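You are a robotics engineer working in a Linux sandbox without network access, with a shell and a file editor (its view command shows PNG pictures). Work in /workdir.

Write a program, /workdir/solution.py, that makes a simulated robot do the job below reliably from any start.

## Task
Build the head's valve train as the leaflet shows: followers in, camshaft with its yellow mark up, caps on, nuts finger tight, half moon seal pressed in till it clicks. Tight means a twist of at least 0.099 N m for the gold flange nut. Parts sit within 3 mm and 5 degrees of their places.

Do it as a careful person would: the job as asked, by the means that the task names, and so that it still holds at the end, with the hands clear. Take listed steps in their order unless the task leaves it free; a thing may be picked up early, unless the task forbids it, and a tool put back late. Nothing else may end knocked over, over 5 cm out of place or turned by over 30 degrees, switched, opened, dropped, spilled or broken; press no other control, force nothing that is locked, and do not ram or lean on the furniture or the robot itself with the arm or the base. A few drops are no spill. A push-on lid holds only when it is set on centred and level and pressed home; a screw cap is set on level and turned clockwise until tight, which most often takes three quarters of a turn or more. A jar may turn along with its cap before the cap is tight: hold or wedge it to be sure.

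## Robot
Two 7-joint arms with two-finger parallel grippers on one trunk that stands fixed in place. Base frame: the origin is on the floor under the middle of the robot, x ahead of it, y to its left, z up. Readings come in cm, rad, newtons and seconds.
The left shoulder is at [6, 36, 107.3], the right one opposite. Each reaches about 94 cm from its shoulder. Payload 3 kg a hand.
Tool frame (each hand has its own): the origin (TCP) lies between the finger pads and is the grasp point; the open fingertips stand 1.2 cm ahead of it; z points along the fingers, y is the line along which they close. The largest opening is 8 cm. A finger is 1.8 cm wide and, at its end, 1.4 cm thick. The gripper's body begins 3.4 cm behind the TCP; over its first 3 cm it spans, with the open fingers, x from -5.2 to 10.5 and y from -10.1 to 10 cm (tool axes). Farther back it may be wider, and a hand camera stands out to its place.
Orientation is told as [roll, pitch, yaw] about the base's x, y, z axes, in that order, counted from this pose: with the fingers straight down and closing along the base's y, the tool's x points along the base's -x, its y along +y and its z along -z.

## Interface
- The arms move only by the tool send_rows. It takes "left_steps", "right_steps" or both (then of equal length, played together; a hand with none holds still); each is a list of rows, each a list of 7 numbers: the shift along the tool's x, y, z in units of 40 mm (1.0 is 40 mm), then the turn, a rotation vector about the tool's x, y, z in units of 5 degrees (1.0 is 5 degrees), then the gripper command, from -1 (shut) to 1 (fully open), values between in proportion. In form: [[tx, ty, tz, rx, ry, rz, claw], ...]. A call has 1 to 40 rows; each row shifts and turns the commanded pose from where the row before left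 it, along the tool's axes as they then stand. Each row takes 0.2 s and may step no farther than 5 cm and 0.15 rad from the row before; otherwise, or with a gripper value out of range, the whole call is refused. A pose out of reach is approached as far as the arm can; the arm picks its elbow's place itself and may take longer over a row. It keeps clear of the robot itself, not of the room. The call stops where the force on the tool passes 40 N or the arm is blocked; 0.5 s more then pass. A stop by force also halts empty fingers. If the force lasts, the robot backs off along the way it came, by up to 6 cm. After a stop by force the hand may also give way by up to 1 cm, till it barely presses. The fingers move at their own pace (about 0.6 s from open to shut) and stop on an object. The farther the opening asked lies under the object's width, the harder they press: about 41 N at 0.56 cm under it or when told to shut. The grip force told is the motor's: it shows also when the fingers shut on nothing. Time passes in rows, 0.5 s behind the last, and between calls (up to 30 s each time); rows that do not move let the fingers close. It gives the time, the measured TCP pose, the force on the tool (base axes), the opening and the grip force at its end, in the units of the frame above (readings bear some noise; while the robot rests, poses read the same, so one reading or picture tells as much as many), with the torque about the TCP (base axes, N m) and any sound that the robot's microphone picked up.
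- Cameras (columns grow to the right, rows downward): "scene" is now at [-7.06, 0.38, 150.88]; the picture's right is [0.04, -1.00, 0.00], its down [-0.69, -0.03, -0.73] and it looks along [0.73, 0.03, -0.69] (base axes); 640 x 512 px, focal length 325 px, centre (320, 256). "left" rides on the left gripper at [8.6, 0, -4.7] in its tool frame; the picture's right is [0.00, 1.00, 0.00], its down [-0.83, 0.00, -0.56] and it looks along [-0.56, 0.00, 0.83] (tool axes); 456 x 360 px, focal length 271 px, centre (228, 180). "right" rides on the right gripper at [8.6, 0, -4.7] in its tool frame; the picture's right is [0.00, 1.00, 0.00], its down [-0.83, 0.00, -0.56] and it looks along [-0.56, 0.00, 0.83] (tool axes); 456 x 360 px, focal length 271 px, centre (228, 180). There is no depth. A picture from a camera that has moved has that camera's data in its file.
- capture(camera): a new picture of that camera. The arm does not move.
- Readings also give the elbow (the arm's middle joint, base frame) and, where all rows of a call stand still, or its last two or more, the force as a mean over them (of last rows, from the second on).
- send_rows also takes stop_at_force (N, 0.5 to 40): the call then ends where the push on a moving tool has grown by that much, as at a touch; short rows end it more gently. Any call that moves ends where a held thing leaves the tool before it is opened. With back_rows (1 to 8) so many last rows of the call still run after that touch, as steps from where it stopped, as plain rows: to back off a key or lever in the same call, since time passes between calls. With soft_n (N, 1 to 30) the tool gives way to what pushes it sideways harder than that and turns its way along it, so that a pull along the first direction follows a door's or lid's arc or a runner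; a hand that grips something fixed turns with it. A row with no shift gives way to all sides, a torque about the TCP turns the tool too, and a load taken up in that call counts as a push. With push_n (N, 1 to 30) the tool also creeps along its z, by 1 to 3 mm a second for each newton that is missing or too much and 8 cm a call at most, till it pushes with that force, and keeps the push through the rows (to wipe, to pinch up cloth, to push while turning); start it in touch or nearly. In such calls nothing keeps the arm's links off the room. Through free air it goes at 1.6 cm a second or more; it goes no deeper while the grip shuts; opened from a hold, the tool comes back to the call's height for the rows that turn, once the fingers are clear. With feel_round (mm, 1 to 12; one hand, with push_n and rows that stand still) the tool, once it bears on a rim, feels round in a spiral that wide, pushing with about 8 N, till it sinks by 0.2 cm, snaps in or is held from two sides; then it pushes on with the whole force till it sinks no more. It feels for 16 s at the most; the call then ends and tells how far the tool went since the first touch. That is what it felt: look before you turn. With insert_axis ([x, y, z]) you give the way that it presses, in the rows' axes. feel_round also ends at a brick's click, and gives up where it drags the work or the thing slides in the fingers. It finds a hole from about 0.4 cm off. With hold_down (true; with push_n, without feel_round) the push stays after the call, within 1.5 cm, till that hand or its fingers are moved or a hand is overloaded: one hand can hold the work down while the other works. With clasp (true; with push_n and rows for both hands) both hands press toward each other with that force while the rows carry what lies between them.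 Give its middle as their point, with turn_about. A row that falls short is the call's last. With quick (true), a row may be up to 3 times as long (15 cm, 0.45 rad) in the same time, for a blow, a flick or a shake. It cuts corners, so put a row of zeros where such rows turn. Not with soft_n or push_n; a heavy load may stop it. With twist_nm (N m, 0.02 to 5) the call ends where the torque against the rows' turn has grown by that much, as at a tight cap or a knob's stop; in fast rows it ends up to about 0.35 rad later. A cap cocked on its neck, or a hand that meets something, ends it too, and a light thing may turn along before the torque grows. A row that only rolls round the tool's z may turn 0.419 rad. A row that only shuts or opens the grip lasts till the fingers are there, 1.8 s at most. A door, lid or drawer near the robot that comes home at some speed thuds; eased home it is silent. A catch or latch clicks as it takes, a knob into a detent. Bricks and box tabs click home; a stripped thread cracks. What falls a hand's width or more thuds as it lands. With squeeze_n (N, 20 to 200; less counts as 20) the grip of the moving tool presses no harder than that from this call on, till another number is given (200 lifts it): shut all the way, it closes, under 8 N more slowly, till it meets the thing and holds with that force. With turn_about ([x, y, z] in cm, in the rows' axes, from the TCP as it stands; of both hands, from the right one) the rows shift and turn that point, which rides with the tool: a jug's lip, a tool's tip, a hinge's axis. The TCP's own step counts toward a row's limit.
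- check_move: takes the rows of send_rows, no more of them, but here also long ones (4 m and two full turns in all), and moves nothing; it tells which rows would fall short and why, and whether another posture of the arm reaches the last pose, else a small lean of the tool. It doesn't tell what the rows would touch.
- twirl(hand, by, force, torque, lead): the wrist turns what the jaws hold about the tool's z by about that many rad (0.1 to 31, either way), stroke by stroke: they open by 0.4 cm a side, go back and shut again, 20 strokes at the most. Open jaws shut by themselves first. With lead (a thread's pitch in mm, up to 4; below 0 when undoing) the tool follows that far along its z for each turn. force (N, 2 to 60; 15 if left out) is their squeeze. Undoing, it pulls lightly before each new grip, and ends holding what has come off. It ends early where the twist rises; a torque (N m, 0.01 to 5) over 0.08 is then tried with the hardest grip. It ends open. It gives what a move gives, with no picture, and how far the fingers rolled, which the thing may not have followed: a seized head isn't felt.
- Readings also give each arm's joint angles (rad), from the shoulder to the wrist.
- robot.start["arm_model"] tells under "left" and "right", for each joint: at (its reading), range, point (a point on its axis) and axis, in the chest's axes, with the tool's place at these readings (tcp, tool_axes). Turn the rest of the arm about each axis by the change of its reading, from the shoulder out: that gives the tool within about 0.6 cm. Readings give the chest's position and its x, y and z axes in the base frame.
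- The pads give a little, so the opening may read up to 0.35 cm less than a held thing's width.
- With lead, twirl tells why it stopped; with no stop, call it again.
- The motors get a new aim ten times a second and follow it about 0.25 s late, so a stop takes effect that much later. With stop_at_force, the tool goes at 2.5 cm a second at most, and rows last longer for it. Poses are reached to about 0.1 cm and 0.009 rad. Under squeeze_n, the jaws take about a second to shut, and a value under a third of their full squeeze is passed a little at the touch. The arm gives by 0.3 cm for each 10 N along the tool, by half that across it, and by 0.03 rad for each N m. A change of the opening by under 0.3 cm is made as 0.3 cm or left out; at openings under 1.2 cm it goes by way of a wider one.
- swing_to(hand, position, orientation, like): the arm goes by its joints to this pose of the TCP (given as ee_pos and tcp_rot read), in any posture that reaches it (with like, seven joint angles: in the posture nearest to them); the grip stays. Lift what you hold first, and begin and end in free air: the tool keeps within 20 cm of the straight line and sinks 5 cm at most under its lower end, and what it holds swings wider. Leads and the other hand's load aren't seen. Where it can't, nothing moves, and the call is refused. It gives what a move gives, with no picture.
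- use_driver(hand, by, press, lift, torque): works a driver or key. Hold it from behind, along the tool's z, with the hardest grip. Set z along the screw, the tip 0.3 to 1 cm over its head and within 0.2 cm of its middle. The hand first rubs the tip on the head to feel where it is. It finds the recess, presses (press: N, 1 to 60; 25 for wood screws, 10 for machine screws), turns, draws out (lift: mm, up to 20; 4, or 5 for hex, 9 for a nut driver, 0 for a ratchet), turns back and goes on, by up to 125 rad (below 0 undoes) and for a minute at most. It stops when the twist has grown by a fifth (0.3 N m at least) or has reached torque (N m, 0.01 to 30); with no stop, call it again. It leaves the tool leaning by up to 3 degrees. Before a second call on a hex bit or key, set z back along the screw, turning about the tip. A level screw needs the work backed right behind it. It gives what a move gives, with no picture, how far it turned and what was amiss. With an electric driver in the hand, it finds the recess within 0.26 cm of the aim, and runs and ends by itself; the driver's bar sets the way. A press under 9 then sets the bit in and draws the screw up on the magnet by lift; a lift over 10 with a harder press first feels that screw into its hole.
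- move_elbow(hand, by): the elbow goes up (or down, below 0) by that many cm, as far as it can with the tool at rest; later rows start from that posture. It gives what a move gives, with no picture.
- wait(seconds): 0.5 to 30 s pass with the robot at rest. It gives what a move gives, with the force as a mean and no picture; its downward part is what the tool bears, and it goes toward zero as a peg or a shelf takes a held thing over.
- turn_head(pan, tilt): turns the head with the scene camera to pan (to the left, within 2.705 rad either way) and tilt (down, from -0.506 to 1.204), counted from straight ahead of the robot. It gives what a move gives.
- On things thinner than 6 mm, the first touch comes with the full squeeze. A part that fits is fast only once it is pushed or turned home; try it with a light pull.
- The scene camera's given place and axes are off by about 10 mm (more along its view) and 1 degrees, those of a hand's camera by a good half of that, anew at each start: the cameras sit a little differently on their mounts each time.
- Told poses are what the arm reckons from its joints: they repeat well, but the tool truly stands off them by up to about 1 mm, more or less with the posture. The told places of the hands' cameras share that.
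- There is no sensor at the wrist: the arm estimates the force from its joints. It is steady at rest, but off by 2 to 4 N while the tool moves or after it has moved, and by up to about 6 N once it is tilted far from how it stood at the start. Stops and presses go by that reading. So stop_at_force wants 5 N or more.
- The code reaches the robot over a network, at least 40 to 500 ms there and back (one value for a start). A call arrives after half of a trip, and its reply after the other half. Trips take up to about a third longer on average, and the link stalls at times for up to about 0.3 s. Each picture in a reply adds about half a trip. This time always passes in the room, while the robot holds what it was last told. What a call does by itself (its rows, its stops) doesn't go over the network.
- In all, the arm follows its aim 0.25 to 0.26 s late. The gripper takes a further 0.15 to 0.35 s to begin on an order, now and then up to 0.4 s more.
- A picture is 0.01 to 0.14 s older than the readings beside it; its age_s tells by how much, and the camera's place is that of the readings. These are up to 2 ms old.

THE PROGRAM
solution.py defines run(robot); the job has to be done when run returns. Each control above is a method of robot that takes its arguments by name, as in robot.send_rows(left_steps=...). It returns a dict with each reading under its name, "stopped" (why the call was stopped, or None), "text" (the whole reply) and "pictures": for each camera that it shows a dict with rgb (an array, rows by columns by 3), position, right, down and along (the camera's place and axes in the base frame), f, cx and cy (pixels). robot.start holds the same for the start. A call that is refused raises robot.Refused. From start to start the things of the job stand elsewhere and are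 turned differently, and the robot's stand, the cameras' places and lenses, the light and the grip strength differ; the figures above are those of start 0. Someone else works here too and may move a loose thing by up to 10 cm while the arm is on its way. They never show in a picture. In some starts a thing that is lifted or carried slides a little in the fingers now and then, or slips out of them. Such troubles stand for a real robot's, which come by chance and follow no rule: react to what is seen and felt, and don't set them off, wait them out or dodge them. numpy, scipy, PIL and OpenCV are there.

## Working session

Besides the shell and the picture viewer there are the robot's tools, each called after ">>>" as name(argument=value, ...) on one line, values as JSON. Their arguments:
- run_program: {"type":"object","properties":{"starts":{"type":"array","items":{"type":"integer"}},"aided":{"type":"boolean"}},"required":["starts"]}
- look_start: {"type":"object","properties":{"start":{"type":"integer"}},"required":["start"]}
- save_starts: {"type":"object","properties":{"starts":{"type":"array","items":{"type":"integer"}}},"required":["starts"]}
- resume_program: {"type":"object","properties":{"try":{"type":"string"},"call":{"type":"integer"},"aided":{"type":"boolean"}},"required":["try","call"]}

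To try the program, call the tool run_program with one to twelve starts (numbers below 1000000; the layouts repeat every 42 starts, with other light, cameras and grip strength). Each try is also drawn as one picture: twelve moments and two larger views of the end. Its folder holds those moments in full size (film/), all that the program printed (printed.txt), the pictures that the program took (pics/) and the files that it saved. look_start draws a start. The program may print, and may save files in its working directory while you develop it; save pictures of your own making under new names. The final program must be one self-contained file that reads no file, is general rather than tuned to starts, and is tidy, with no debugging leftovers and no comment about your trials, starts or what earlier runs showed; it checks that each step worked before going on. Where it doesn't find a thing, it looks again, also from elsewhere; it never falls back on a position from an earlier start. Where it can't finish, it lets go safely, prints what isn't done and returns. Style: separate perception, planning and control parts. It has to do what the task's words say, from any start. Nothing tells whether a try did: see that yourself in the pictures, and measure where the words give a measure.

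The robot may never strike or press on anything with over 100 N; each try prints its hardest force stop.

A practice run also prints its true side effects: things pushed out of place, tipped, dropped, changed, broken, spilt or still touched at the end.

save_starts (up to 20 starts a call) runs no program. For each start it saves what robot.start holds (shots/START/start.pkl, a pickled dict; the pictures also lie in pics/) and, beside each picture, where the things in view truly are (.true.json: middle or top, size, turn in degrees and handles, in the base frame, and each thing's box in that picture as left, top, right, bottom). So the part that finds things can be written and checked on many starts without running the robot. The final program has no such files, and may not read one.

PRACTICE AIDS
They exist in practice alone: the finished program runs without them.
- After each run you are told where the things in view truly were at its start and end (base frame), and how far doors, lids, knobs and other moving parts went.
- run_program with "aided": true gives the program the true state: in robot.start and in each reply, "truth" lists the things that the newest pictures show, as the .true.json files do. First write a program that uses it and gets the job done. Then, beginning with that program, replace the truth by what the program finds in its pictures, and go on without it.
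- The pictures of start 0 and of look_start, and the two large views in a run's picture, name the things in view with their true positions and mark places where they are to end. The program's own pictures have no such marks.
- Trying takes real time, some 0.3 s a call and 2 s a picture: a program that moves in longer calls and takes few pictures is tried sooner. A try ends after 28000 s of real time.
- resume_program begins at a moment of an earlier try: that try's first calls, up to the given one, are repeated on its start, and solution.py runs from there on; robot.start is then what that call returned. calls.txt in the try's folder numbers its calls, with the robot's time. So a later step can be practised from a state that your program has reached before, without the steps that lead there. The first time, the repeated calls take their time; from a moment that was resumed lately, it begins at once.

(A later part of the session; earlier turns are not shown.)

```bash
cd /workdir && wc -l dev/src/* && cat dev/src/a_geometry.py dev/src/b_things.py
```

```text
  149 dev/src/a_geometry.py
  121 dev/src/b_things.py
  110 dev/src/c_perception.py
  203 dev/src/d_finding.py
  263 dev/src/e_planning.py
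  117 dev/src/f_control.py
  396 dev/src/g_job.py
 1359 total
"""Builds the valve train of a cylinder head with two arms.

The order is the leaflet's: followers, camshaft, caps, nuts, half moon seal.
Lengths are in cm, angles in degrees and forces in N; a pose is a 4 x 4 matrix.

The file has five parts: geometry, perception, planning, control and the job.
"""
import itertools
from dataclasses import dataclass

import cv2
import numpy as np
from scipy.ndimage import gaussian_filter1d, map_coordinates
from scipy.optimize import least_squares
from scipy.spatial.transform import Rotation


class Trouble(Exception):
    """A step did not work out; the caller may try it again."""


# ============================================================================
# Geometry: poses, and the shapes of the head, the parts and the hand
# ============================================================================

def shift(x=0.0, y=0.0, z=0.0):
    pose = np.eye(4)
    pose[:3, 3] = x, y, z
    return pose


def spin(x=0.0, y=0.0, z=0.0):
    """The pose turned by a rotation vector."""
    pose = np.eye(4)
    pose[:3, :3] = Rotation.from_rotvec([x, y, z], degrees=True).as_matrix()
    return pose


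def inverse(pose):
    return np.linalg.inv(pose)


def apply(pose, points):
    return np.asarray(points, float) @ pose[:3, :3].T + pose[:3, 3]


def wrap(angle):
    return (angle + 180) % 360 - 180


def yaw_of(pose):
    return np.degrees(np.arctan2(pose[1, 0], pose[0, 0]))


def angle_between(a, b):
    return np.degrees(np.arccos(np.clip(a @ b / np.linalg.norm(a) / np.linalg.norm(b), -1, 1)))


def sin(angle):
    return np.sin(np.radians(angle))


def cos(angle):
    return np.cos(np.radians(angle))


FINGERS_DOWN = spin(y=180)


def tool_pose(position, yaw=0.0, pitch=0.0, roll=0.0):
    """A positive pitch leans the wrist away from the camera's side."""
    return shift(*position) @ spin(z=yaw) @ spin(y=pitch) @ spin(x=roll) @ FINGERS_DOWN


def arc(radius, start=0, end=360, count=24):
    angles = np.linspace(start, end, count, endpoint=end - start < 360)
    return radius * np.c_[cos(angles), sin(angles)]


class Prism:
    """An anticlockwise outline drawn out from low to high along the last of its axes."""

    GRAIN = 0.04

    def __init__(self, outline, low, high, axes="xyz"):
        self.outline, self.low, self.high = np.array(outline, float), low, high
        self.axes = np.eye(3)[["xyz".index(axis) for axis in axes]]
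        self.corner = self.outline.min(0) - 2 * self.GRAIN
        cells = np.round((self.outline - self.corner) / self.GRAIN).astype(np.int32)
        mask = cv2.fillPoly(np.zeros(cells.max(0)[::-1] + 3, np.uint8), [cells], 1)
        self.mask = cv2.erode(mask, np.ones((3, 3), np.uint8)).T > 0

    @property
    def corners(self):
        return np.array([[*corner, level] for corner in self.outline for level in (self.low, self.high)]) @ self.axes

    def contains(self, points):
        local = points @ self.axes.T
        cells = np.round((local[..., :2] - self.corner) / self.GRAIN).astype(int)
        cells = np.clip(cells, 0, np.array(self.mask.shape) - 1)
        between = (local[..., 2] > self.low + self.GRAIN) & (local[..., 2] < self.high - self.GRAIN)
        return between & self.mask[cells[..., 0], cells[..., 1]]

    def edges(self, spacing):
        """Rows of point, tangent, normal (only where the surface is round) and dark side."""
        rows, none = [], np.zeros(3)
        sides = np.roll(self.outline, -1, 0) - self.outline
        normals = sides[:, ::-1] * [1, -1] / np.linalg.norm(sides, axis=1)[:, None]
        for corner, side, normal, before in zip(self.outline, sides, normals, np.roll(normals, 1, 0)):
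            for share, level in itertools.product(shares(np.linalg.norm(side), spacing), (self.low, self.high)):
                rows.append([[*corner + share * side, level], [-normal[1], normal[0], 0], none, none])
            rounded = [*(normal + before) / 2, 0] if angle_between(normal, before) < 25 else none
            for share in shares(self.high - self.low, spacing):
                rows.append([[*corner, self.low + share * (self.high - self.low)], [0, 0, 1], rounded, none])
        return np.array(rows, float) @ self.axes


def shares(length, spacing):
    count = max(1, round(length / spacing))
    return (np.arange(count) + 0.5) / count


def dark_disc(centre, radius, count=24):
    """Edge rows of a hole or a dark face that looks along z."""
    outward = np.c_[arc(1, count=count), np.zeros(count)]
    return np.stack([centre + radius * outward, np.cross([0, 0, 1], outward), 0 * outward, -outward], 1)


class Shape:
    """A part as the cameras see it: the edges of some prisms, and its dark discs."""

    def __init__(self, prisms, discs=(), spacing=0.25):
        self.prisms = prisms
        self.rows = np.concatenate([prism.edges(spacing) for prism in prisms] + list(discs))
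        self.centre = (self.points.min(0) + self.points.max(0)) / 2

    @property
    def points(self):
        return self.rows[:, 0]

    def seen_from(self, eye):
        """The edge rows that show from a point of the part's own frame."""
        sight = eye - self.points
        sight /= np.linalg.norm(sight, axis=1)[:, None]
        shows = np.abs(np.sum(self.rows[:, 2] * sight, 1)) < sin(7.5)
        shows &= np.abs(np.sum(self.rows[:, 1] * sight, 1)) < cos(20)
        rays = self.points[shows, None] + np.geomspace(0.1, 6, 24)[:, None] * sight[shows, None]
        hidden = np.any([prism.contains(rays).any(1) for prism in self.prisms], 0)
        return self.rows[shows][~hidden]


# The head's frame lies on the camshaft's axis at the middle bearing, with z up,
# y toward the seal's end and x across, away from the robot.
BORES = (12.15, 6.85, 2.65, -2.65, -6.85, -12.15)
BEARINGS = (0.0, 9.5, -9.5)
STUD_X, STUD_TOP = 2.4, 3.1
NOTCH_Y = 15.07
BENCH_Z, FLOOR_Z = -12.05, -2.55
BOLT_HOLES = np.array([[x, y, -2.25] for x in (-4.16, 4.16) for y in (-13.58, -4.76, 4.76, 13.58)])
BOLT_HOLE_RADIUS = 0.5

# Obstacles are blocks of (middle x, middle y, half x, half y, top) in their owner's frame.
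HEAD_BLOCKS = (
    [(0, 0, 6.2, 15.4, FLOOR_Z), (0, 0, 7.4, 14, FLOOR_Z)]
    + [(x, y, 1.05, 1.05, z) for x, y, z in BOLT_HOLES]
    + [(side * 5.85, 0, 0.35, 15.4, 0) for side in (-1, 1)]
    + [(0, side * NOTCH_Y, 6.2, 0.3, 0) for side in (-1, 1)]
    + [(0, side * 11.3, 9.3, 2.0, BENCH_Z + 2.5) for side in (-1, 1)]
    + [(0, y, 3.35, 0.8, 0) for y in BEARINGS]
    + [(x, y, 0.4, 0.4, STUD_TOP) for x in (-STUD_X, STUD_X) for y in BEARINGS])
LEAFLET_BLOCKS = [(22 + step, 0, 11, 21, 1.5 * max(0, step - 3)) for step in range(0, 20, 2)]
REST_BLOCKS = [(0, 0, 3.6, 13.5, -3.3), (0, 9.5, 2.6, 1, 0), (0, -9.5, 2.6, 1, 0)]

SPROCKET_Y, MARK_RADIUS = -16.45, 3.1


@dataclass(eq=False)
class Kind:
    """A sort of part. Its frame has the axes of the head's when it is built in.

    It looks the same after a turn by symmetry about its z.
    """

    name: str
    shape: Shape
    symmetry: int


def follower_shape():
    return Shape([Prism(arc(1.5), 0, 2.55)], [dark_disc([0, 0, 2.6], 1.24, 48)])


def camshaft_shape():
    stretches = [(1.1, SPROCKET_Y, 14.0), (3.1, SPROCKET_Y - 0.35, SPROCKET_Y + 0.35)]
    stretches += [(1.2, y - 0.9, y + 0.9) for y in BEARINGS]
    stretches += [(1.6, y - 0.7, y + 0.7) for y in BORES]
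    stretches += [(1.55, y - 0.15, y + 0.15) for y in (-8.35, -10.65)]
    return Shape([Prism(arc(radius), low, high, "zxy") for radius, low, high in stretches], spacing=0.4)


def cap_shape():
    back = [(3.35, 0), (3.35, 1.9), (1.7, 2), (0.8, 2.12), (-0.8, 2.12), (-1.7, 2), (-3.35, 1.9), (-3.35, 0)]
    body = Prism(np.vstack([back, arc(1.2, 180, 0, 12)]), -0.8, 0.8, "xzy")
    return Shape([body], [dark_disc([x, 0, 2], 0.42) for x in (-STUD_X, STUD_X)])


def nut_shape():
    prisms = [Prism(arc(0.75, count=6), 0.15, 1.05), Prism(arc(0.78), 0, 0.15)]
    return Shape(prisms, [dark_disc([0, 0, z], 0.38) for z in (0, 1.1)], spacing=0.12)


def seal_shape():
    layers = [(1.67, -0.6, -0.35), (1.4, -0.35, 0.35), (1.67, 0.35, 0.6)]
    shape = Shape([Prism(arc(radius, 180, 360, 13), low, high, "xzy") for radius, low, high in layers], spacing=0.15)
    flush = np.all(np.abs(shape.points) < [1.38, 0.4, 0.01], 1)
    shape.rows = shape.rows[~flush]
    return shape


FOLLOWER = Kind("follower", follower_shape(), 15)
CAMSHAFT = Kind("camshaft", camshaft_shape(), 360)
CAP = Kind("cap", cap_shape(), 180)
NUT = Kind("nut", nut_shape(), 60)
SEAL = Kind("seal", seal_shape(), 180)


@dataclass(eq=False)
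class Part:
    kind: Kind
    pose: np.ndarray
    fitted: bool = False

    @property
    def centre(self):
        return apply(self.pose, self.kind.shape.centre)

    @property
    def foot(self):
        return apply(self.pose, self.kind.shape.points)[:, 2].min()


def resting(kind, posture, x, y, level):
    """The pose of a part that lies in this posture with its middle over x, y."""
    middle = apply(posture, kind.shape.centre)
    return shift(x - middle[0], y - middle[1], level - Part(kind, posture).foot) @ posture


def box_points(x, y, z, spacing=0.9):
    """Points on the faces of a box that is given by its three spans."""
    ticks = [np.linspace(low, high, int(np.ceil(abs(high - low) / spacing)) + 1) for low, high in (x, y, z)]
    points = np.stack(np.meshgrid(*ticks), -1).reshape(-1, 3)
    return points[np.any((points == [x[0], y[0], z[0]]) | (points == [x[1], y[1], z[1]]), 1)]


# The hand in its tool frame: body, rear tab, camera and wrist.
CAMERA_MOUNT = shift(8.6, 0, -4.7) @ spin(y=-34.17) @ spin(z=90)
HAND_BODY = np.vstack([
    box_points((-1.95, 1.95), (-10.1, 10.1), (-7, -3.4), 1.0),
    box_points((-3.1, 3.1), (-10.1, 10.1), (-11, -7), 2.1),
    box_points((-5.2, -3.1), (-1.8, 1.8), (-7, -4.5)),
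    box_points((2, 9.5), (-1.8, 1.8), (-6, -4.7)),
    box_points((9.5, 10.8), (-1.8, 1.8), (-8, -6)),
    box_points((-4.8, 4.8), (-9, 4.8), (-22, -11), 2.4)])


def finger_points(opening):
    finger = np.vstack([box_points((-0.9, 0.9), (0, 1.4), (-0.6, 1.2)),
                        box_points((-1.1, 1.1), (0, 2.0), (-1.8, -0.9)),
                        box_points((-1.1, 1.1), (0, 2.7), (-3.4, -2.2))]) + [0, opening / 2, 0]
    return np.vstack([finger, finger * [1, -1, 1]])
```

```bash
cd /workdir && cat dev/src/c_perception.py
```

```text
# ============================================================================
# Perception: the hand cameras, the head's place and the parts' poses
# ============================================================================

FINGER_ROWS = 80


class View:
    """A hand camera's picture, with the pose that the camera had."""

    def __init__(self, picture, tool, mount):
        self.rgb = picture["rgb"].astype(np.float32)
        self.focal = picture["f"]
        self.middle = np.array([picture["cx"], picture["cy"]]) - 0.5
        self.tool, self.mount = tool, mount
        self.edges = edge_field(self.rgb)

    @property
    def eye(self):
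        return (self.tool @ self.mount)[:3, 3]

    def project(self, points, mount=None):
        local = apply(inverse(self.tool @ (self.mount if mount is None else mount)), points)
        return self.middle + self.focal * local[..., :2] / np.maximum(local[..., 2:], 1e-3)

    def point_at(self, pixel, level):
        """Where the line of sight through a pixel meets a level plane."""
        sight = (self.tool @ self.mount)[:3, :3] @ [*(pixel - self.middle), self.focal]
        return self.eye + sight * (level - self.eye[2]) / sight[2]

    def shows(self, pixels, margin=2, bottom=0):
        rows, columns = self.rgb.shape[:2]
        return np.all((pixels >= margin) & (pixels < [columns - margin, rows - margin - bottom]), -1)

    def colours(self, points):
        return sample(self.rgb, self.project(points))

    def plan(self, centre, radius, scale):
        """The level plane round a point as seen from above: colours, points, and which are in view."""
        steps = np.arange(-round(radius * scale), round(radius * scale) + 1) / scale
        points = centre + np.stack([*np.meshgrid(steps, steps), np.zeros((len(steps),) * 2)], -1)
        pixels = self.project(points)
        return sample(self.rgb, pixels), points, self.shows(pixels, bottom=FINGER_ROWS)


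def sample(image, pixels):
    if image.ndim == 3:
        return np.stack([sample(image[..., channel], pixels) for channel in range(3)], -1)
    return map_coordinates(image, [pixels[..., 1], pixels[..., 0]], order=1, mode="nearest")


def edge_field(rgb):
    """Gradients as complex numbers that point to the brighter side: about 1 on a clear edge, 0 beside it."""
    smooth = cv2.GaussianBlur(rgb, (0, 0), 0.8)
    slopes = (cv2.Scharr(smooth, -1, 1, 0) + 1j * cv2.Scharr(smooth, -1, 0, 1)) / 32
    slope = np.take_along_axis(slopes, np.abs(slopes).argmax(2)[..., None], 2)[..., 0]
    strength = np.abs(slope).astype(np.float32)
    grain = 0.3 + 1.5 * np.percentile(strength[strength > 0], 30)
    return slope / (cv2.dilate(strength, np.ones((5, 5), np.uint8)) + grain)


def edge_profiles(shape, pose, view, offsets):
    """The shape's visible edge points, their normals in the picture, and the evidence along these."""
    rows = shape.seen_from(apply(inverse(pose), view.eye))
    rows = rows[view.shows(view.project(apply(pose, rows[:, 0])))]
    points = apply(pose, rows[:, 0])
    pixels = view.project(points)
    along, darker = ((view.project(points + 0.01 * rows[:, k] @ pose[:3, :3].T) - pixels) @ [1, 1j] for k in (1, 3))
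    normals = 1j * along / np.abs(along)
    sides = -np.sign((darker * normals.conj()).real) * rows[:, 3].any(1)
    spots = (pixels @ [1, 1j])[:, None] + offsets * normals[:, None]
    slopes = sample(view.edges, np.stack([spots.real, spots.imag], -1)) * normals.conj()[:, None]
    evidence = np.maximum(slopes.real ** 2 - 3 * slopes.imag ** 2, 0) * (slopes.real * sides[:, None] >= 0)
    return points, np.c_[normals.real, normals.imag], evidence, 1.0 + np.abs(sides)


def agreement(shape, pose, view):
    """The share of the shape's edges that the picture bears out."""
    _, _, evidence, weights = edge_profiles(shape, pose, view, np.array([-0.7, 0, 0.7]))
    return np.average(evidence.max(1), weights=weights) if len(weights) > 20 else 0.0


def moved(pose, pivot, motion):
    """The pose after a motion of (shift, rotation vector) about a point."""
    return shift(*pivot + motion[:3]) @ spin(*motion[3:]) @ shift(*-pivot) @ pose


def align(shape, pose, views, freedoms):
    """Fits a shape to the pictures; each freedom is a motion as large as the doubt about it."""
    freedoms = np.array(freedoms, float)
    offsets = np.arange(-24, 24.1, 0.5)
    trials = np.random.default_rng(0).uniform(-1, 1, (2500, len(freedoms)))
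    for width in (1, 0.5, 0.25, 0.1, 0.04):
        pivot = apply(pose, shape.centre)
        votes = np.zeros(len(trials))
        for view in views:
            points, normals, evidence, weights = edge_profiles(shape, pose, view, offsets)
            if len(points) == 0:
                continue
            steps = [view.project(apply(moved(np.eye(4), pivot, 0.01 * motion), points)) for motion in freedoms]
            gains = 100 * width * np.sum((np.array(steps) - view.project(points)) * normals, 2)
            blur = np.sqrt(np.mean(gains ** 2) * len(freedoms)) / len(trials) ** (1 / len(freedoms))
            evidence = gaussian_filter1d(evidence, 0.5 + 2 * blur, axis=1)
            cells = np.clip(np.round(2 * (trials @ gains - offsets[0])).astype(int), 0, len(offsets) - 1)
            votes += evidence[np.arange(len(points)), cells] @ weights
        best = trials[np.argsort(votes)[-1 if width > 0.2 else -8:]].mean(0)
        pose = moved(pose, pivot, width * best @ freedoms)
    return pose
```

```bash
cd /workdir && cat dev/src/d_finding.py dev/src/e_planning.py
```

```text
def peaks(scores, apart, floor, count):
    """Row and column of the highest local maxima."""
    highest = cv2.dilate(scores, np.ones((2 * apart + 1,) * 2, np.uint8))
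    cells = np.argwhere((scores >= highest) & (scores > floor))
    return cells[np.argsort(-scores[tuple(cells.T)])[:count]]


def bolt_holes_near(view, centre, radius, floor):
    """Points of a level plane that look like one of the head's bolt holes, the best first."""
    scale = 10
    colours, points, shown = view.plan(centre, radius, scale)
    distance = np.hypot(*np.mgrid[-9:10, -9:10]) / scale
    template = np.clip((distance - BOLT_HOLE_RADIUS) * 6 + 0.5, 0, 1).astype(np.float32)
    scores = np.pad(cv2.matchTemplate(colours.mean(2), template, cv2.TM_CCOEFF_NORMED), 9) * shown
    return points[tuple(peaks(scores, 8, floor, 40).T)]


def find_head(view):
    """A first pose of the head from the pattern of its bolt holes, or None."""
    best, most = None, 5
    pattern = BOLT_HOLES[:, 0] + 1j * BOLT_HOLES[:, 1]
    for depth in (22, 28, 35):
        below = view.eye - [0, 0, depth]
        spots = (bolt_holes_near(view, below, 0.9 * depth, 0.7) - below) @ [1, 1j, 0]
        for (a, b), row in itertools.product(itertools.permutations(spots, 2), range(4)):
            factor = (b - a) / (pattern[row + 4] - pattern[row])
            if not 0.85 < abs(factor) < 1.15 or factor.real < 0:
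                continue
            gaps = np.abs((a + factor * (pattern - pattern[row]))[:, None] - spots)
            met = gaps.min(1) < 0.9
            if met.sum() > most:
                factor, middle = np.polyfit(pattern[met], spots[gaps.argmin(1)[met]], 1)
                place = view.eye + np.array([middle.real, middle.imag, -depth]) / abs(factor)
                best = shift(*place) @ spin(z=np.angle(factor, deg=True)) @ shift(z=-BOLT_HOLES[0, 2])
                most = met.sum()
    return best


def bolt_hole_pixel(view, near, doubt):
    """The pixel of the middle of the bolt hole near a point, or None if no round hole shows there."""
    grey = view.rgb.mean(2)
    outward = np.c_[arc(1, count=32), np.zeros(32)]
    circle = np.c_[outward[:, :2], np.ones(32)]
    radii = np.linspace(0.25, 0.8, 23)
    for centre in bolt_holes_near(view, near, doubt + 1, 0.75)[:2]:
        for _ in range(3):
            rise = np.maximum(np.diff(sample(grey, view.project(centre + radii[:, None] * outward[:, None]))), 0) ** 2
            rim = rise @ (radii[1:] + radii[:-1]) / 2 / (rise.sum(1) + 1e-6)
            fit = np.linalg.lstsq(circle, rim, rcond=None)[0]
            centre = centre + [fit[0], fit[1], 0]
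        if np.std(rim - circle @ fit) < 0.025 and abs(fit[2] - BOLT_HOLE_RADIUS) < 0.1:
            return view.project(centre)
    return None


class Calibration:
    """Fits the head's pose and the camera's place on the hand to the bolt holes in several views."""

    PRIOR = np.array([5, 5, 5, 10, 0.7, 0.7, 0.7, 0.7, 0.7, 0.7])
    WOBBLE = np.array([0.03, 0.03, 0.03, 0.06, 0.06, 0.06])

    def __init__(self, head):
        self.first, self.head, self.mount = head, head, CAMERA_MOUNT
        self.sightings = []
        self.misfit = np.inf

    def add(self, view):
        view.mount = self.mount
        doubt = 3.0 if len(self.sightings) < 3 else 1.0
        pixels = [bolt_hole_pixel(view, hole, doubt) for hole in apply(self.head, BOLT_HOLES)]
        seen = [k for k, pixel in enumerate(pixels) if pixel is not None]
        if len(seen) >= 3:
            self.sightings.append((view, BOLT_HOLES[seen], np.array([pixels[k] for k in seen])))
            self.solve()

    def poses(self, values):
        head = self.first @ shift(*values[:3]) @ spin(z=values[3])
        return head, CAMERA_MOUNT @ shift(*values[4:7]) @ spin(*values[7:10])

    def misses(self, values):
        head, mount = self.poses(values)
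        return np.concatenate([
            (view.project(apply(head, holes), mount @ shift(*wobble[:3]) @ spin(*wobble[3:])) - pixels).ravel()
            for (view, holes, pixels), wobble in zip(self.sightings, values[10:].reshape(-1, 6))])

    def solve(self):
        spread = np.r_[self.PRIOR, np.tile(self.WOBBLE, len(self.sightings))]
        values = least_squares(lambda v: np.r_[self.misses(v) / 0.2, v / spread], 0 * spread, loss="soft_l1").x
        self.head, self.mount = self.poses(values)
        self.misfit = np.median(np.abs(self.misses(values)))


def loose_freedoms(sideways, height, turn):
    return np.eye(6)[[0, 1, 2, 5]] * np.array([sideways, sideways, height, turn])[:, None]


def sighted_freedoms(kind, pose, view, sideways, height):
    """The doubt about a resting part that was seen in one picture: most along the line of sight."""
    freedoms = loose_freedoms(sideways, height, 1.5 if kind is CAMSHAFT else 10)
    sight = view.eye - apply(pose, kind.shape.centre)
    freedoms[2, :3] = sight * height / sight[2]
    return freedoms[:3] if kind is FOLLOWER and abs(pose[2, 2]) > 0.99 else freedoms


def gold_share(colours):
    red, green, blue = np.moveaxis(colours + 4, -1, 0)
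    return np.mean((blue < 0.62 * green) & (green > 0.68 * red) & (green < 1.05 * red))


def colour_fits(kind, pose, view):
    """Whether the picture has the part's colour where the part would be."""
    shape = kind.shape
    rows = shape.seen_from(apply(inverse(pose), view.eye))
    colours = view.colours(apply(pose, shape.centre + 0.7 * (rows[:, 0] - shape.centre)))
    if kind is NUT:
        return gold_share(colours) > 0.6
    if kind is SEAL:
        usual = np.median(colours, 0)
        return usual.max() < 1.35 * usual.min() + 5 and usual.mean() < np.percentile(view.rgb, 85)
    return True


def likeness(kind, pose, views):
    """How well some pictures show a part in this pose, from 0 to 1."""
    return np.mean([agreement(kind.shape, pose, view) * colour_fits(kind, pose, view) for view in views])


def spot_parts(kind, posture, view, centre, radius, count):
    """Poses round a point of a level surface where the picture might show such a part."""
    scale = 4 if kind is CAMSHAFT else 9
    shape = kind.shape
    size = np.linalg.norm(shape.points - shape.centre, axis=1).max()
    upright = posture[2, 2] > 0.99
    span = kind.symmetry if upright else 360
    yaws = np.arange(0, span, min(15, np.degrees(2.2 / scale / size)))
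    level = resting(kind, posture, *centre)
    level = np.percentile(apply(level, shape.seen_from(apply(inverse(level), view.eye))[:, 0])[:, 2], 70)
    colours, points, shown = view.plan(np.r_[centre[:2], level], radius + size, scale)
    field = edge_field(colours) * shown
    half = int(size * scale * 1.3) + 3
    scores = []
    for yaw in yaws:
        pose = resting(kind, spin(z=yaw) @ posture, *centre)
        rows = shape.seen_from(apply(inverse(pose), view.eye))
        spots, ahead, darker = (
            on_level(apply(pose, rows[:, 0] + 0.01 * step), view.eye, level) - (centre[0] + 1j * centre[1])
            for step in (0, rows[:, 1], rows[:, 3]))
        normals = 1j * (ahead - spots) / np.abs(ahead - spots)
        bright = -normals * np.sign(((darker - spots) * normals.conj()).real) * rows[:, 3].any(1)
        cells = np.clip(np.round(np.c_[spots.imag, spots.real] * scale).astype(int) + half, 0, 2 * half)
        score = correlate(field ** 2, cells, normals ** 2, half) + correlate(field, cells, bright, half)
        scores.append(score / (len(rows) + np.abs(bright).sum()))
    best = np.max(scores, 0) * (np.linalg.norm(points[..., :2] - centre[:2], axis=2) < radius)
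    return [resting(kind, spin(z=yaws[np.argmax([score[row, column] for score in scores])]) @ posture,
                    *points[row, column, :2], centre[2])
            for row, column in peaks(best.astype(np.float32), scale, 0.05, count)]


def on_level(points, eye, level):
    """Where the lines from the eye through points meet a level plane, as x + iy."""
    return (eye + (points - eye) * ((level - eye[2]) / (points[:, 2:] - eye[2]))) @ [1, 1j, 0]


def correlate(field, cells, values, half):
    kernel = np.zeros((2 * half + 1,) * 2, complex)
    np.add.at(kernel, tuple(cells.T), values)
    return sum(cv2.filter2D(part(field).astype(np.float32), -1, part(kernel).astype(np.float32))
               for part in (np.real, np.imag))


def mark_angle(pose, views):
    """By how much a camshaft is rolled about its y away from this pose, or None if its mark does not show."""
    angles = np.arange(-120.0, 120.0, 0.5)
    found = []
    for view in views:
        ring = np.c_[MARK_RADIUS * sin(angles), np.full(len(angles), SPROCKET_Y), MARK_RADIUS * cos(angles)]
        red, green, blue = np.moveaxis(view.colours(apply(pose, ring)) + 4, -1, 0)
        facing = (ring * [1, 0, 1]) @ apply(inverse(pose), view.eye) > 0
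        yellow = (blue < 0.5 * green) & (green > 0.65 * red) & (green > 60) & facing
        if 8 < yellow.sum() and np.ptp(angles[yellow]) < 35:
            found.append(angles[yellow].mean())
    return np.mean(found) if found else None


def bare_spots(views):
    """Places on the bench top where the pictures show nothing standing, with the room round each."""
    scale = 4
    plans = [view.plan(np.array([0, 0, BENCH_Z]), 45, scale) for view in views]
    points = plans[0][1]
    by_head = (np.abs(points[..., 0]) < 12) & (np.abs(points[..., 1]) < 21)
    by_head &= (np.abs(points[..., 0]) > 9) | (np.abs(points[..., 1]) > 17.5)
    bare = np.zeros(points.shape[:2], bool)
    for colours, _, shown in plans:
        tones = np.log(cv2.GaussianBlur(colours, (0, 0), 1) + 8)
        slope = np.hypot(cv2.Sobel(tones, -1, 1, 0), cv2.Sobel(tones, -1, 0, 1)).max(2) / 8 * scale
        smooth = shown & (slope < 0.3)
        if np.sum(smooth & by_head) > 100:
            change = tones - np.median(tones[smooth & by_head], 0)
            bare |= smooth & (np.ptp(change, axis=2) < 0.1) & (np.abs(change.mean(2)) < 0.8)
    room = cv2.distanceTransform(bare.astype(np.uint8), cv2.DIST_L2, 5) / scale
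    return np.c_[points[..., :2].reshape(-1, 2), room.ravel()][room.ravel() > 1.5]


# ============================================================================
# Planning: which arm takes a part, with which grip, and along which way
# ============================================================================

REACH = 71.0
YAW_RANGE = 152
UNKNOWN_TOP = BENCH_Z + 5


def stretch(arm, poses):
    """The distance from the shoulder to the wrist, which sets what the arm can reach."""
    axes = poses[..., :3, 2]
    way = poses[..., :3, 3] - 20.7 * axes - arm.shoulder
    along = np.sum(way * axes, -1)
    return np.hypot(along, np.linalg.norm(way - along[..., None] * axes, axis=-1) - 8.8)


def easy_yaw(arm, positions):
    """The tool's yaw at which the wrist is in the middle of its travel."""
    way = positions - arm.shoulder
    return np.degrees(np.arctan2(way[..., 1], way[..., 0])) - 45 * arm.sign


def wrist_turn(arm, poses):
    yaws = np.degrees(np.arctan2(-poses[..., 1, 0], -poses[..., 0, 0]))
    return wrap(yaws - easy_yaw(arm, poses[..., :3, 3]))


def within_reach(arm, pose):
    """The pose, drawn toward the shoulder as far as the arm needs."""
    inward = (arm.shoulder - pose[:3, 3]) * [1, 1, 0]
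    while stretch(arm, pose) > REACH + 0.2:
        pose = shift(*0.2 * inward / np.linalg.norm(inward)) @ pose
    return pose


def glide(arm, start, goal, step=4.0):
    """The poses along a straight line, with the wrist turning the way round that it can."""
    ends = []
    for pose in (start, goal):
        _, pitch, roll = Rotation.from_matrix((pose @ FINGERS_DOWN)[:3, :3]).as_euler("ZYX", degrees=True)
        ends.append(np.r_[pose[:3, 3], easy_yaw(arm, pose[:3, 3]) + wrist_turn(arm, pose), pitch, roll])
    change = ends[1] - ends[0]
    turn = np.hypot(abs(change[3]) + abs(change[5]), change[4])
    count = int(max(np.linalg.norm(change[:3]) / step, turn / 8)) + 1
    return [tool_pose(values[:3], *values[3:]) for values in np.linspace(*ends, count + 1)[1:]]


class Relief:
    """The heights of what stands on the bench, as a map in the head's frame."""

    CELL, HALF = 0.2, 60

    def __init__(self, parts, rest):
        tops = [(apply(pose, [[x + i * dx, y + j * dy, top] for i in (-1, 1) for j in (-1, 1)]))
                for pose, blocks in [(np.eye(4), HEAD_BLOCKS + LEAFLET_BLOCKS), (rest, REST_BLOCKS)]
                if pose is not None for x, y, dx, dy, top in blocks]
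        tops += [apply(part.pose, prism.corners) for part in parts for prism in part.kind.shape.prisms]
        heights = np.full((round(2 * self.HALF / self.CELL),) * 2, BENCH_Z, np.float32)
        for corners in sorted(tops, key=lambda corners: corners[:, 2].max()):
            cv2.fillConvexPoly(heights, cv2.convexHull(self.cells(corners)), float(corners[:, 2].max()))
        self.tight, self.roomy = (
            cv2.dilate(heights, cv2.getStructuringElement(cv2.MORPH_ELLIPSE, (size, size))) for size in (3, 13))

    def cells(self, points):
        cells = np.round((points[..., :2] + self.HALF) / self.CELL)
        return np.clip(cells, 0, 2 * self.HALF / self.CELL - 1).astype(np.int32)

    def room(self, points):
        """How high each set of points is over the map: reckoned tightly, and with a margin to the sides."""
        columns, rows = np.moveaxis(self.cells(points), -1, 0)
        return [(points[..., 2] - heights[rows, columns]).min(-1) for heights in (self.tight, self.roomy)]


def placed(poses, points):
    return points @ poses[:, :3, :3].transpose(0, 2, 1) + poses[:, None, :3, 3]


def strain(arm, relief, poses, opening, reach=REACH):
    """How awkward each tool pose is; infinite where the arm cannot take it or the hand would hit something."""
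    costs = np.full(len(poses), np.inf)
    stretches, turns = stretch(arm, poses), np.abs(wrist_turn(arm, poses))
    able = (stretches < reach) & (turns < YAW_RANGE)
    body = placed(poses[able], HAND_BODY)
    (body_room, body_margin), (finger_room, _) = (
        relief.room(body), relief.room(placed(poses[able], finger_points(opening))))
    lowest = body[..., 2].min(1)
    cost = (0.5 * np.maximum(stretches[able] - 69.5, 0) + 0.02 * np.maximum(turns[able] - 135, 0)
            + 0.4 * np.maximum(UNKNOWN_TOP - lowest, 0) + 0.5 * np.clip(0.3 - body_margin, 0, 1.5))
    costs[able] = np.where((body_room > 0) & (finger_room > 0) & (lowest > BENCH_Z + 1.6), cost, np.inf)
    for pose in arm.shunned:
        costs += 4 * np.all(np.abs(poses - pose)[:, :3] < [0.3, 0.3, 0.3, 1.5], (1, 2))
    return costs


def route(arm, relief, goal, load):
    """The poses from where the arm is to a goal: up as far as needed, across, and down."""
    start = arm.aim
    across = np.array([within_reach(arm, pose) for pose in [start] + glide(arm, start, goal, 1.0)])
    points = np.vstack([HAND_BODY, finger_points(arm.gap), finger_points(max(arm.gap, arm.opening)), load])
    clear = np.minimum(relief.room(placed(across, points))[1], placed(across, points)[..., 2].min(1) - BENCH_Z - 1.3)
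    height = np.max(across[:, 2, 3] + 1.5 - clear)
    first, last = (shift(z=max(0, height - pose[2, 3])) @ pose for pose in (start, goal))
    way = [within_reach(arm, pose) for pose in glide(arm, first, last)[:-1]] + [last]
    if first[2, 3] > start[2, 3]:
        way = glide(arm, start, first, 2.0) + [first] + way
    if last[2, 3] > goal[2, 3]:
        way += [last] * 2 + glide(arm, last, goal, 2.0)
    return way


def looking_at(point, distance, yaw, pitch):
    """The tool pose whose camera has a point in the middle of its free view."""
    camera = tool_pose((0, 0, 0), yaw, pitch) @ CAMERA_MOUNT
    return tool_pose(point - apply(camera, [0, -distance * sin(8), distance * cos(8)]), yaw, pitch)


def plan_look(arms, relief, point, distance):
    """The arm and the tool pose that look down on a point best."""
    options = []
    for arm in arms:
        leans = list(itertools.product(range(0, 360, 30), (42, 32, 20, 5)))
        poses = np.array([looking_at(point, distance, yaw, pitch) for yaw, pitch in leans])
        costs = strain(arm, relief, shift(z=-2) @ poses, 8) + 0.1 * (42 - np.array(leans)[:, 1])
        costs += np.abs(wrist_turn(arm, poses) - wrist_turn(arm, arm.aim)) / 200 + 0.7 * arm.parked
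        options.append((costs.min(), arm, poses[costs.argmin()]))
    cost, arm, pose = min(options, key=lambda option: option[0])
    if not np.isfinite(cost):
        raise Trouble("no camera gets over that place")
    return arm, pose


@dataclass
class Grip:
    """The tool's pose in a part's frame, and the part's width between the pads."""

    pose: np.ndarray
    width: float
    cost: float


def grip_from_above(tips, yaw, pitch, width):
    """A grip on a part's z axis with the fingertips' lowest corner at a given height."""
    height = tips + 1.2 * cos(pitch) + 0.9 * abs(sin(pitch))
    return Grip(tool_pose((0, 0, height), yaw, pitch), width, (pitch / 22) ** 2)


PITCHES = (0, -8, 8, -15, 15, -22, 22, -27, 27, 32)
GRIPS = {
    FOLLOWER: [grip_from_above(1.65, 0, pitch, 3.0) for pitch in PITCHES],
    CAP: [grip_from_above(1.3, 0, pitch, 1.6) for pitch in PITCHES],
    NUT: [grip_from_above(0.3, 0, pitch, 1.3) for pitch in PITCHES],
    SEAL: [grip_from_above(-0.9, 0, pitch, 1.2) for pitch in PITCHES]
    + [grip_from_above(-0.45 - abs(pitch) / 90, 90, pitch, 3.35) for pitch in PITCHES[:5]],
    CAMSHAFT: [Grip(tool_pose((0, -4.75, 0), yaw, 0, roll) @ shift(z=-0.3), 2.2, (roll / 30) ** 2)
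               for yaw in (90, -90) for roll in range(-45, 46, 5)],
}
OPEN_TO_TAKE, OPEN_TO_LEAVE = 1.3, 0.7


def alike(kind, pose):
    """All the poses in which a part looks as it does in this one."""
    return np.array([pose @ spin(z=angle) for angle in range(0, 360, kind.symmetry)])


def rate_grips(arms, relief, kind, pose, grips, slack):
    """For each arm and grip, the cost of the best tool pose at a part in this pose, and that tool pose."""
    costs, tools = [], []
    for arm, grip in itertools.product(arms, grips):
        poses = alike(kind, pose) @ grip.pose
        cost = strain(arm, relief, poses, grip.width + slack) + np.abs(wrist_turn(arm, poses)) / 500
        costs.append(cost.min() + grip.cost / 2)
        tools.append(poses[cost.argmin()])
    return np.array(costs), tools


@dataclass
class Leg:
    """One carry of a part: to its goal or, if it is not the last leg, to a place on the bench."""

    arm: object
    grip: Grip
    take: np.ndarray
    leave: np.ndarray
    last: bool
    cost: float


def best_leg(arms, grips, takes, leaves, last, further=0.0):
    costs = takes[0] + leaves[0]
    best = costs.argmin()
    arm, grip = list(itertools.product(arms, grips))[best]
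    return Leg(arm, grip, takes[1][best], leaves[1][best], last, costs[best] + further)


def plan_direct(arms, relief, part, goal):
    grips = GRIPS[part.kind]
    takes = rate_grips(arms, relief, part.kind, part.pose, grips, OPEN_TO_TAKE)
    return best_leg(arms, grips, takes, rate_grips(arms, relief, part.kind, goal, grips, OPEN_TO_LEAVE), True)


def resting_places(arms, relief, kind, spots):
    """Upright poses on bare bench, the handiest for both arms first."""
    size = np.linalg.norm((kind.shape.points - kind.shape.centre)[:, :2], axis=1).max()
    spots = spots[spots[:, 2] > size + 0.5]
    rims = np.c_[spots[:, :2], np.full(len(spots), BENCH_Z + 0.1)][:, None] + np.c_[arc(size), np.zeros(24)]
    spots = spots[relief.room(rims)[1] > 0]
    far = np.max([np.linalg.norm(spots[:, :2] - arm.shoulder[:2], axis=1) for arm in arms], 0)
    chosen = []
    for spot in spots[np.argsort(np.maximum(far, 76) - 3 * np.minimum(spots[:, 2] - size, 2))]:
        if len(chosen) < 50 and all(np.linalg.norm(spot[:2] - other[:2]) > 1.8 for other in chosen):
            chosen.append(spot)
    return [(resting(kind, spin(z=yaw), x, y, BENCH_Z), max(0, 1.5 + size - room))
            for x, y, room in chosen for yaw in range(0, kind.symmetry, 30)]


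def plan_relay(arms, relief, part, goal, spots):
    """The first of two legs by way of the bench, for a change of arm or of grip."""
    kind, grips = part.kind, GRIPS[part.kind]
    takes = rate_grips(arms, relief, kind, part.pose, grips, OPEN_TO_TAKE)
    leaves = rate_grips(arms, relief, kind, goal, grips, OPEN_TO_LEAVE)
    legs = []
    for place, cramped in resting_places(arms, relief, kind, spots):
        between = rate_grips(arms, relief, kind, place, grips, OPEN_TO_TAKE + 0.4)
        leg = best_leg(arms, grips, takes, between, False, np.min(between[0] + leaves[0]) + cramped)
        legs += [leg] if np.isfinite(leg.cost) else []
        if len(legs) >= 12:
            break
    return min(legs, key=lambda leg: leg.cost, default=None)


@dataclass
class Strokes:
    """How a nut is turned: from the first yaw clockwise by the sweep, again and again."""

    arm: object
    pitch: float
    first: float
    sweep: float


def nut_tool(stud, tips, yaw, pitch):
    return shift(*stud[:2]) @ grip_from_above(tips, yaw, pitch, 1.3).pose


def plan_strokes(arms, relief, stud, tips):
    """The arm and the lean that turn a nut farthest in one stroke with the least lean."""
    options = []
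    turns = np.arange(-150, 151, 10)
    for arm, pitch in itertools.product(arms, (0, -5, -10, -15, -20, -24, 10, 20, 28)):
        yaws = easy_yaw(arm, stud) + turns
        poses = np.array([nut_tool(stud, tips, yaw, pitch) for yaw in yaws])
        costs = strain(arm, relief, poses, 2.2, REACH - 0.6 if pitch else REACH)
        for sweep in (60, 120, 180, 240):
            windows = np.lib.stride_tricks.sliding_window_view(costs + np.abs(turns) / 1000, sweep // 10 + 1).max(1)
            cost = windows.min() + 180 / sweep + (pitch / 18) ** 2 + 0.5 * bool(pitch) + 0.3 * arm.parked
            options.append((cost, Strokes(arm, pitch, yaws[windows.argmin()] + sweep, sweep)))
    cost, strokes = min(options, key=lambda option: option[0])
    if not np.isfinite(cost):
        raise Trouble("no arm can turn the nut")
    return strokes
```

```bash
cd /workdir && cat dev/src/f_control.py
```

```text
# ============================================================================
# Control: an arm, commanded in the head's frame
# ============================================================================

class Dropped(Trouble):
    """The part has left the fingers."""


class Arm:
    """Sends poses as rows and keeps track of the commanded pose, its aim."""

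    def __init__(self, robot, side, readings):
        self.robot, self.side, self.readings = robot, side, readings
        self.sign = 1 if side == "left" else -1
        self.origin = np.eye(4)
        self.mount = CAMERA_MOUNT
        self.aim = self.pose
        self.opening = 8.0
        self.parked = False
        self.shunned = []

    @property
    def pose(self):
        roll, pitch, yaw = np.degrees(self.readings[self.side + "_tcp_rot"])
        return inverse(self.origin) @ tool_pose(self.readings[self.side + "_ee_pos"], yaw, pitch, roll)

    @property
    def gap(self):
        return self.readings[self.side + "_finger_gap"]

    @property
    def shoulder(self):
        return apply(inverse(self.origin), np.add(self.readings["chest position"], [6, 36 * self.sign, 0]))

    @property
    def parking(self):
        return inverse(self.origin) @ tool_pose((44, 48 * self.sign, 106), -30 * self.sign)

    def rebase(self, origin):
        """From now on, reckons from this pose of the present frame."""
        self.origin = self.origin @ origin
        self.aim = inverse(origin) @ self.aim

    def look(self):
        return View(self.robot.capture(camera=self.side)["pictures"][self.side], self.pose, self.mount)

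    def play(self, steps, **options):
        """Plays poses, and numbers as finger openings; tells why the robot stopped, if it did."""
        for first in range(0, len(steps), 40):
            rows = []
            for step in steps[first:first + 40]:
                pose, self.opening = (self.aim, step) if np.isscalar(step) else (step, self.opening)
                change = inverse(self.aim) @ pose
                turn = Rotation.from_matrix(change[:3, :3]).as_rotvec(degrees=True)
                rows.append(np.round([*change[:3, 3] / 4, *turn / 5, self.opening / 4 - 1], 7).tolist())
                self.aim = pose
            try:
                self.readings.update(self.robot.send_rows(**{self.side + "_steps": rows}, **options))
            except self.robot.Refused as refusal:
                self.aim = self.pose
                raise Trouble(f"a move was refused: {refusal}") from refusal
            stop = self.readings["stopped"]
            if stop:
                self.aim = self.pose
                if "left the tool" in stop:
                    raise Dropped("the part left the fingers")
                return stop
        return None

    def off_aim(self):
        miss = inverse(self.aim) @ self.pose
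        return np.linalg.norm(miss[:3, 3]) > 0.45 or Rotation.from_matrix(miss[:3, :3]).magnitude() > 0.04

    def follow(self, poses):
        """Goes through free air to the last pose and comes to rest there."""
        goal = poses[-1]
        for _ in range(3):
            stop = self.play(poses + [goal] * 2)
            if stop:
                raise Trouble(f"the {self.side} arm was stopped on its way: {stop}")
            if not self.off_aim():
                miss = inverse(self.aim) @ self.pose
                turn = Rotation.from_matrix(miss[:3, :3]).as_rotvec(degrees=True)
                self.aim = self.aim @ shift(*miss[:3, 3] / 2) @ spin(*turn / 2)
                return
            self.aim = self.pose
            poses = glide(self, self.aim, goal)
        raise Trouble(f"the {self.side} arm falls short")

    def go(self, goal, step=2.0):
        self.follow(glide(self, self.aim, goal, step))

    def rise(self, height):
        self.go(within_reach(self, shift(z=height) @ self.aim))

    def touch(self, goal, force, step=0.2):
        """Goes slowly toward a goal; tells whether something was in the way."""
        stop = self.play(glide(self, self.aim, goal, step) + [goal], stop_at_force=force)
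        if self.off_aim():
            self.aim = self.pose
        return stop is not None

    def feel_in(self, width_mm):
        """Feels round on a rim till the held part sinks in."""
        self.play([self.aim] * 3, push_n=6, feel_round=width_mm, insert_axis=(-self.aim[2, :3]).tolist())
        self.aim = self.pose

    def open_to(self, opening):
        self.play([float(min(opening, 8)), self.aim])

    def close(self, squeeze):
        self.play([0.0, self.aim, self.aim], squeeze_n=squeeze)

    def heard(self, sound):
        return sound in self.readings["text"].lower()
```

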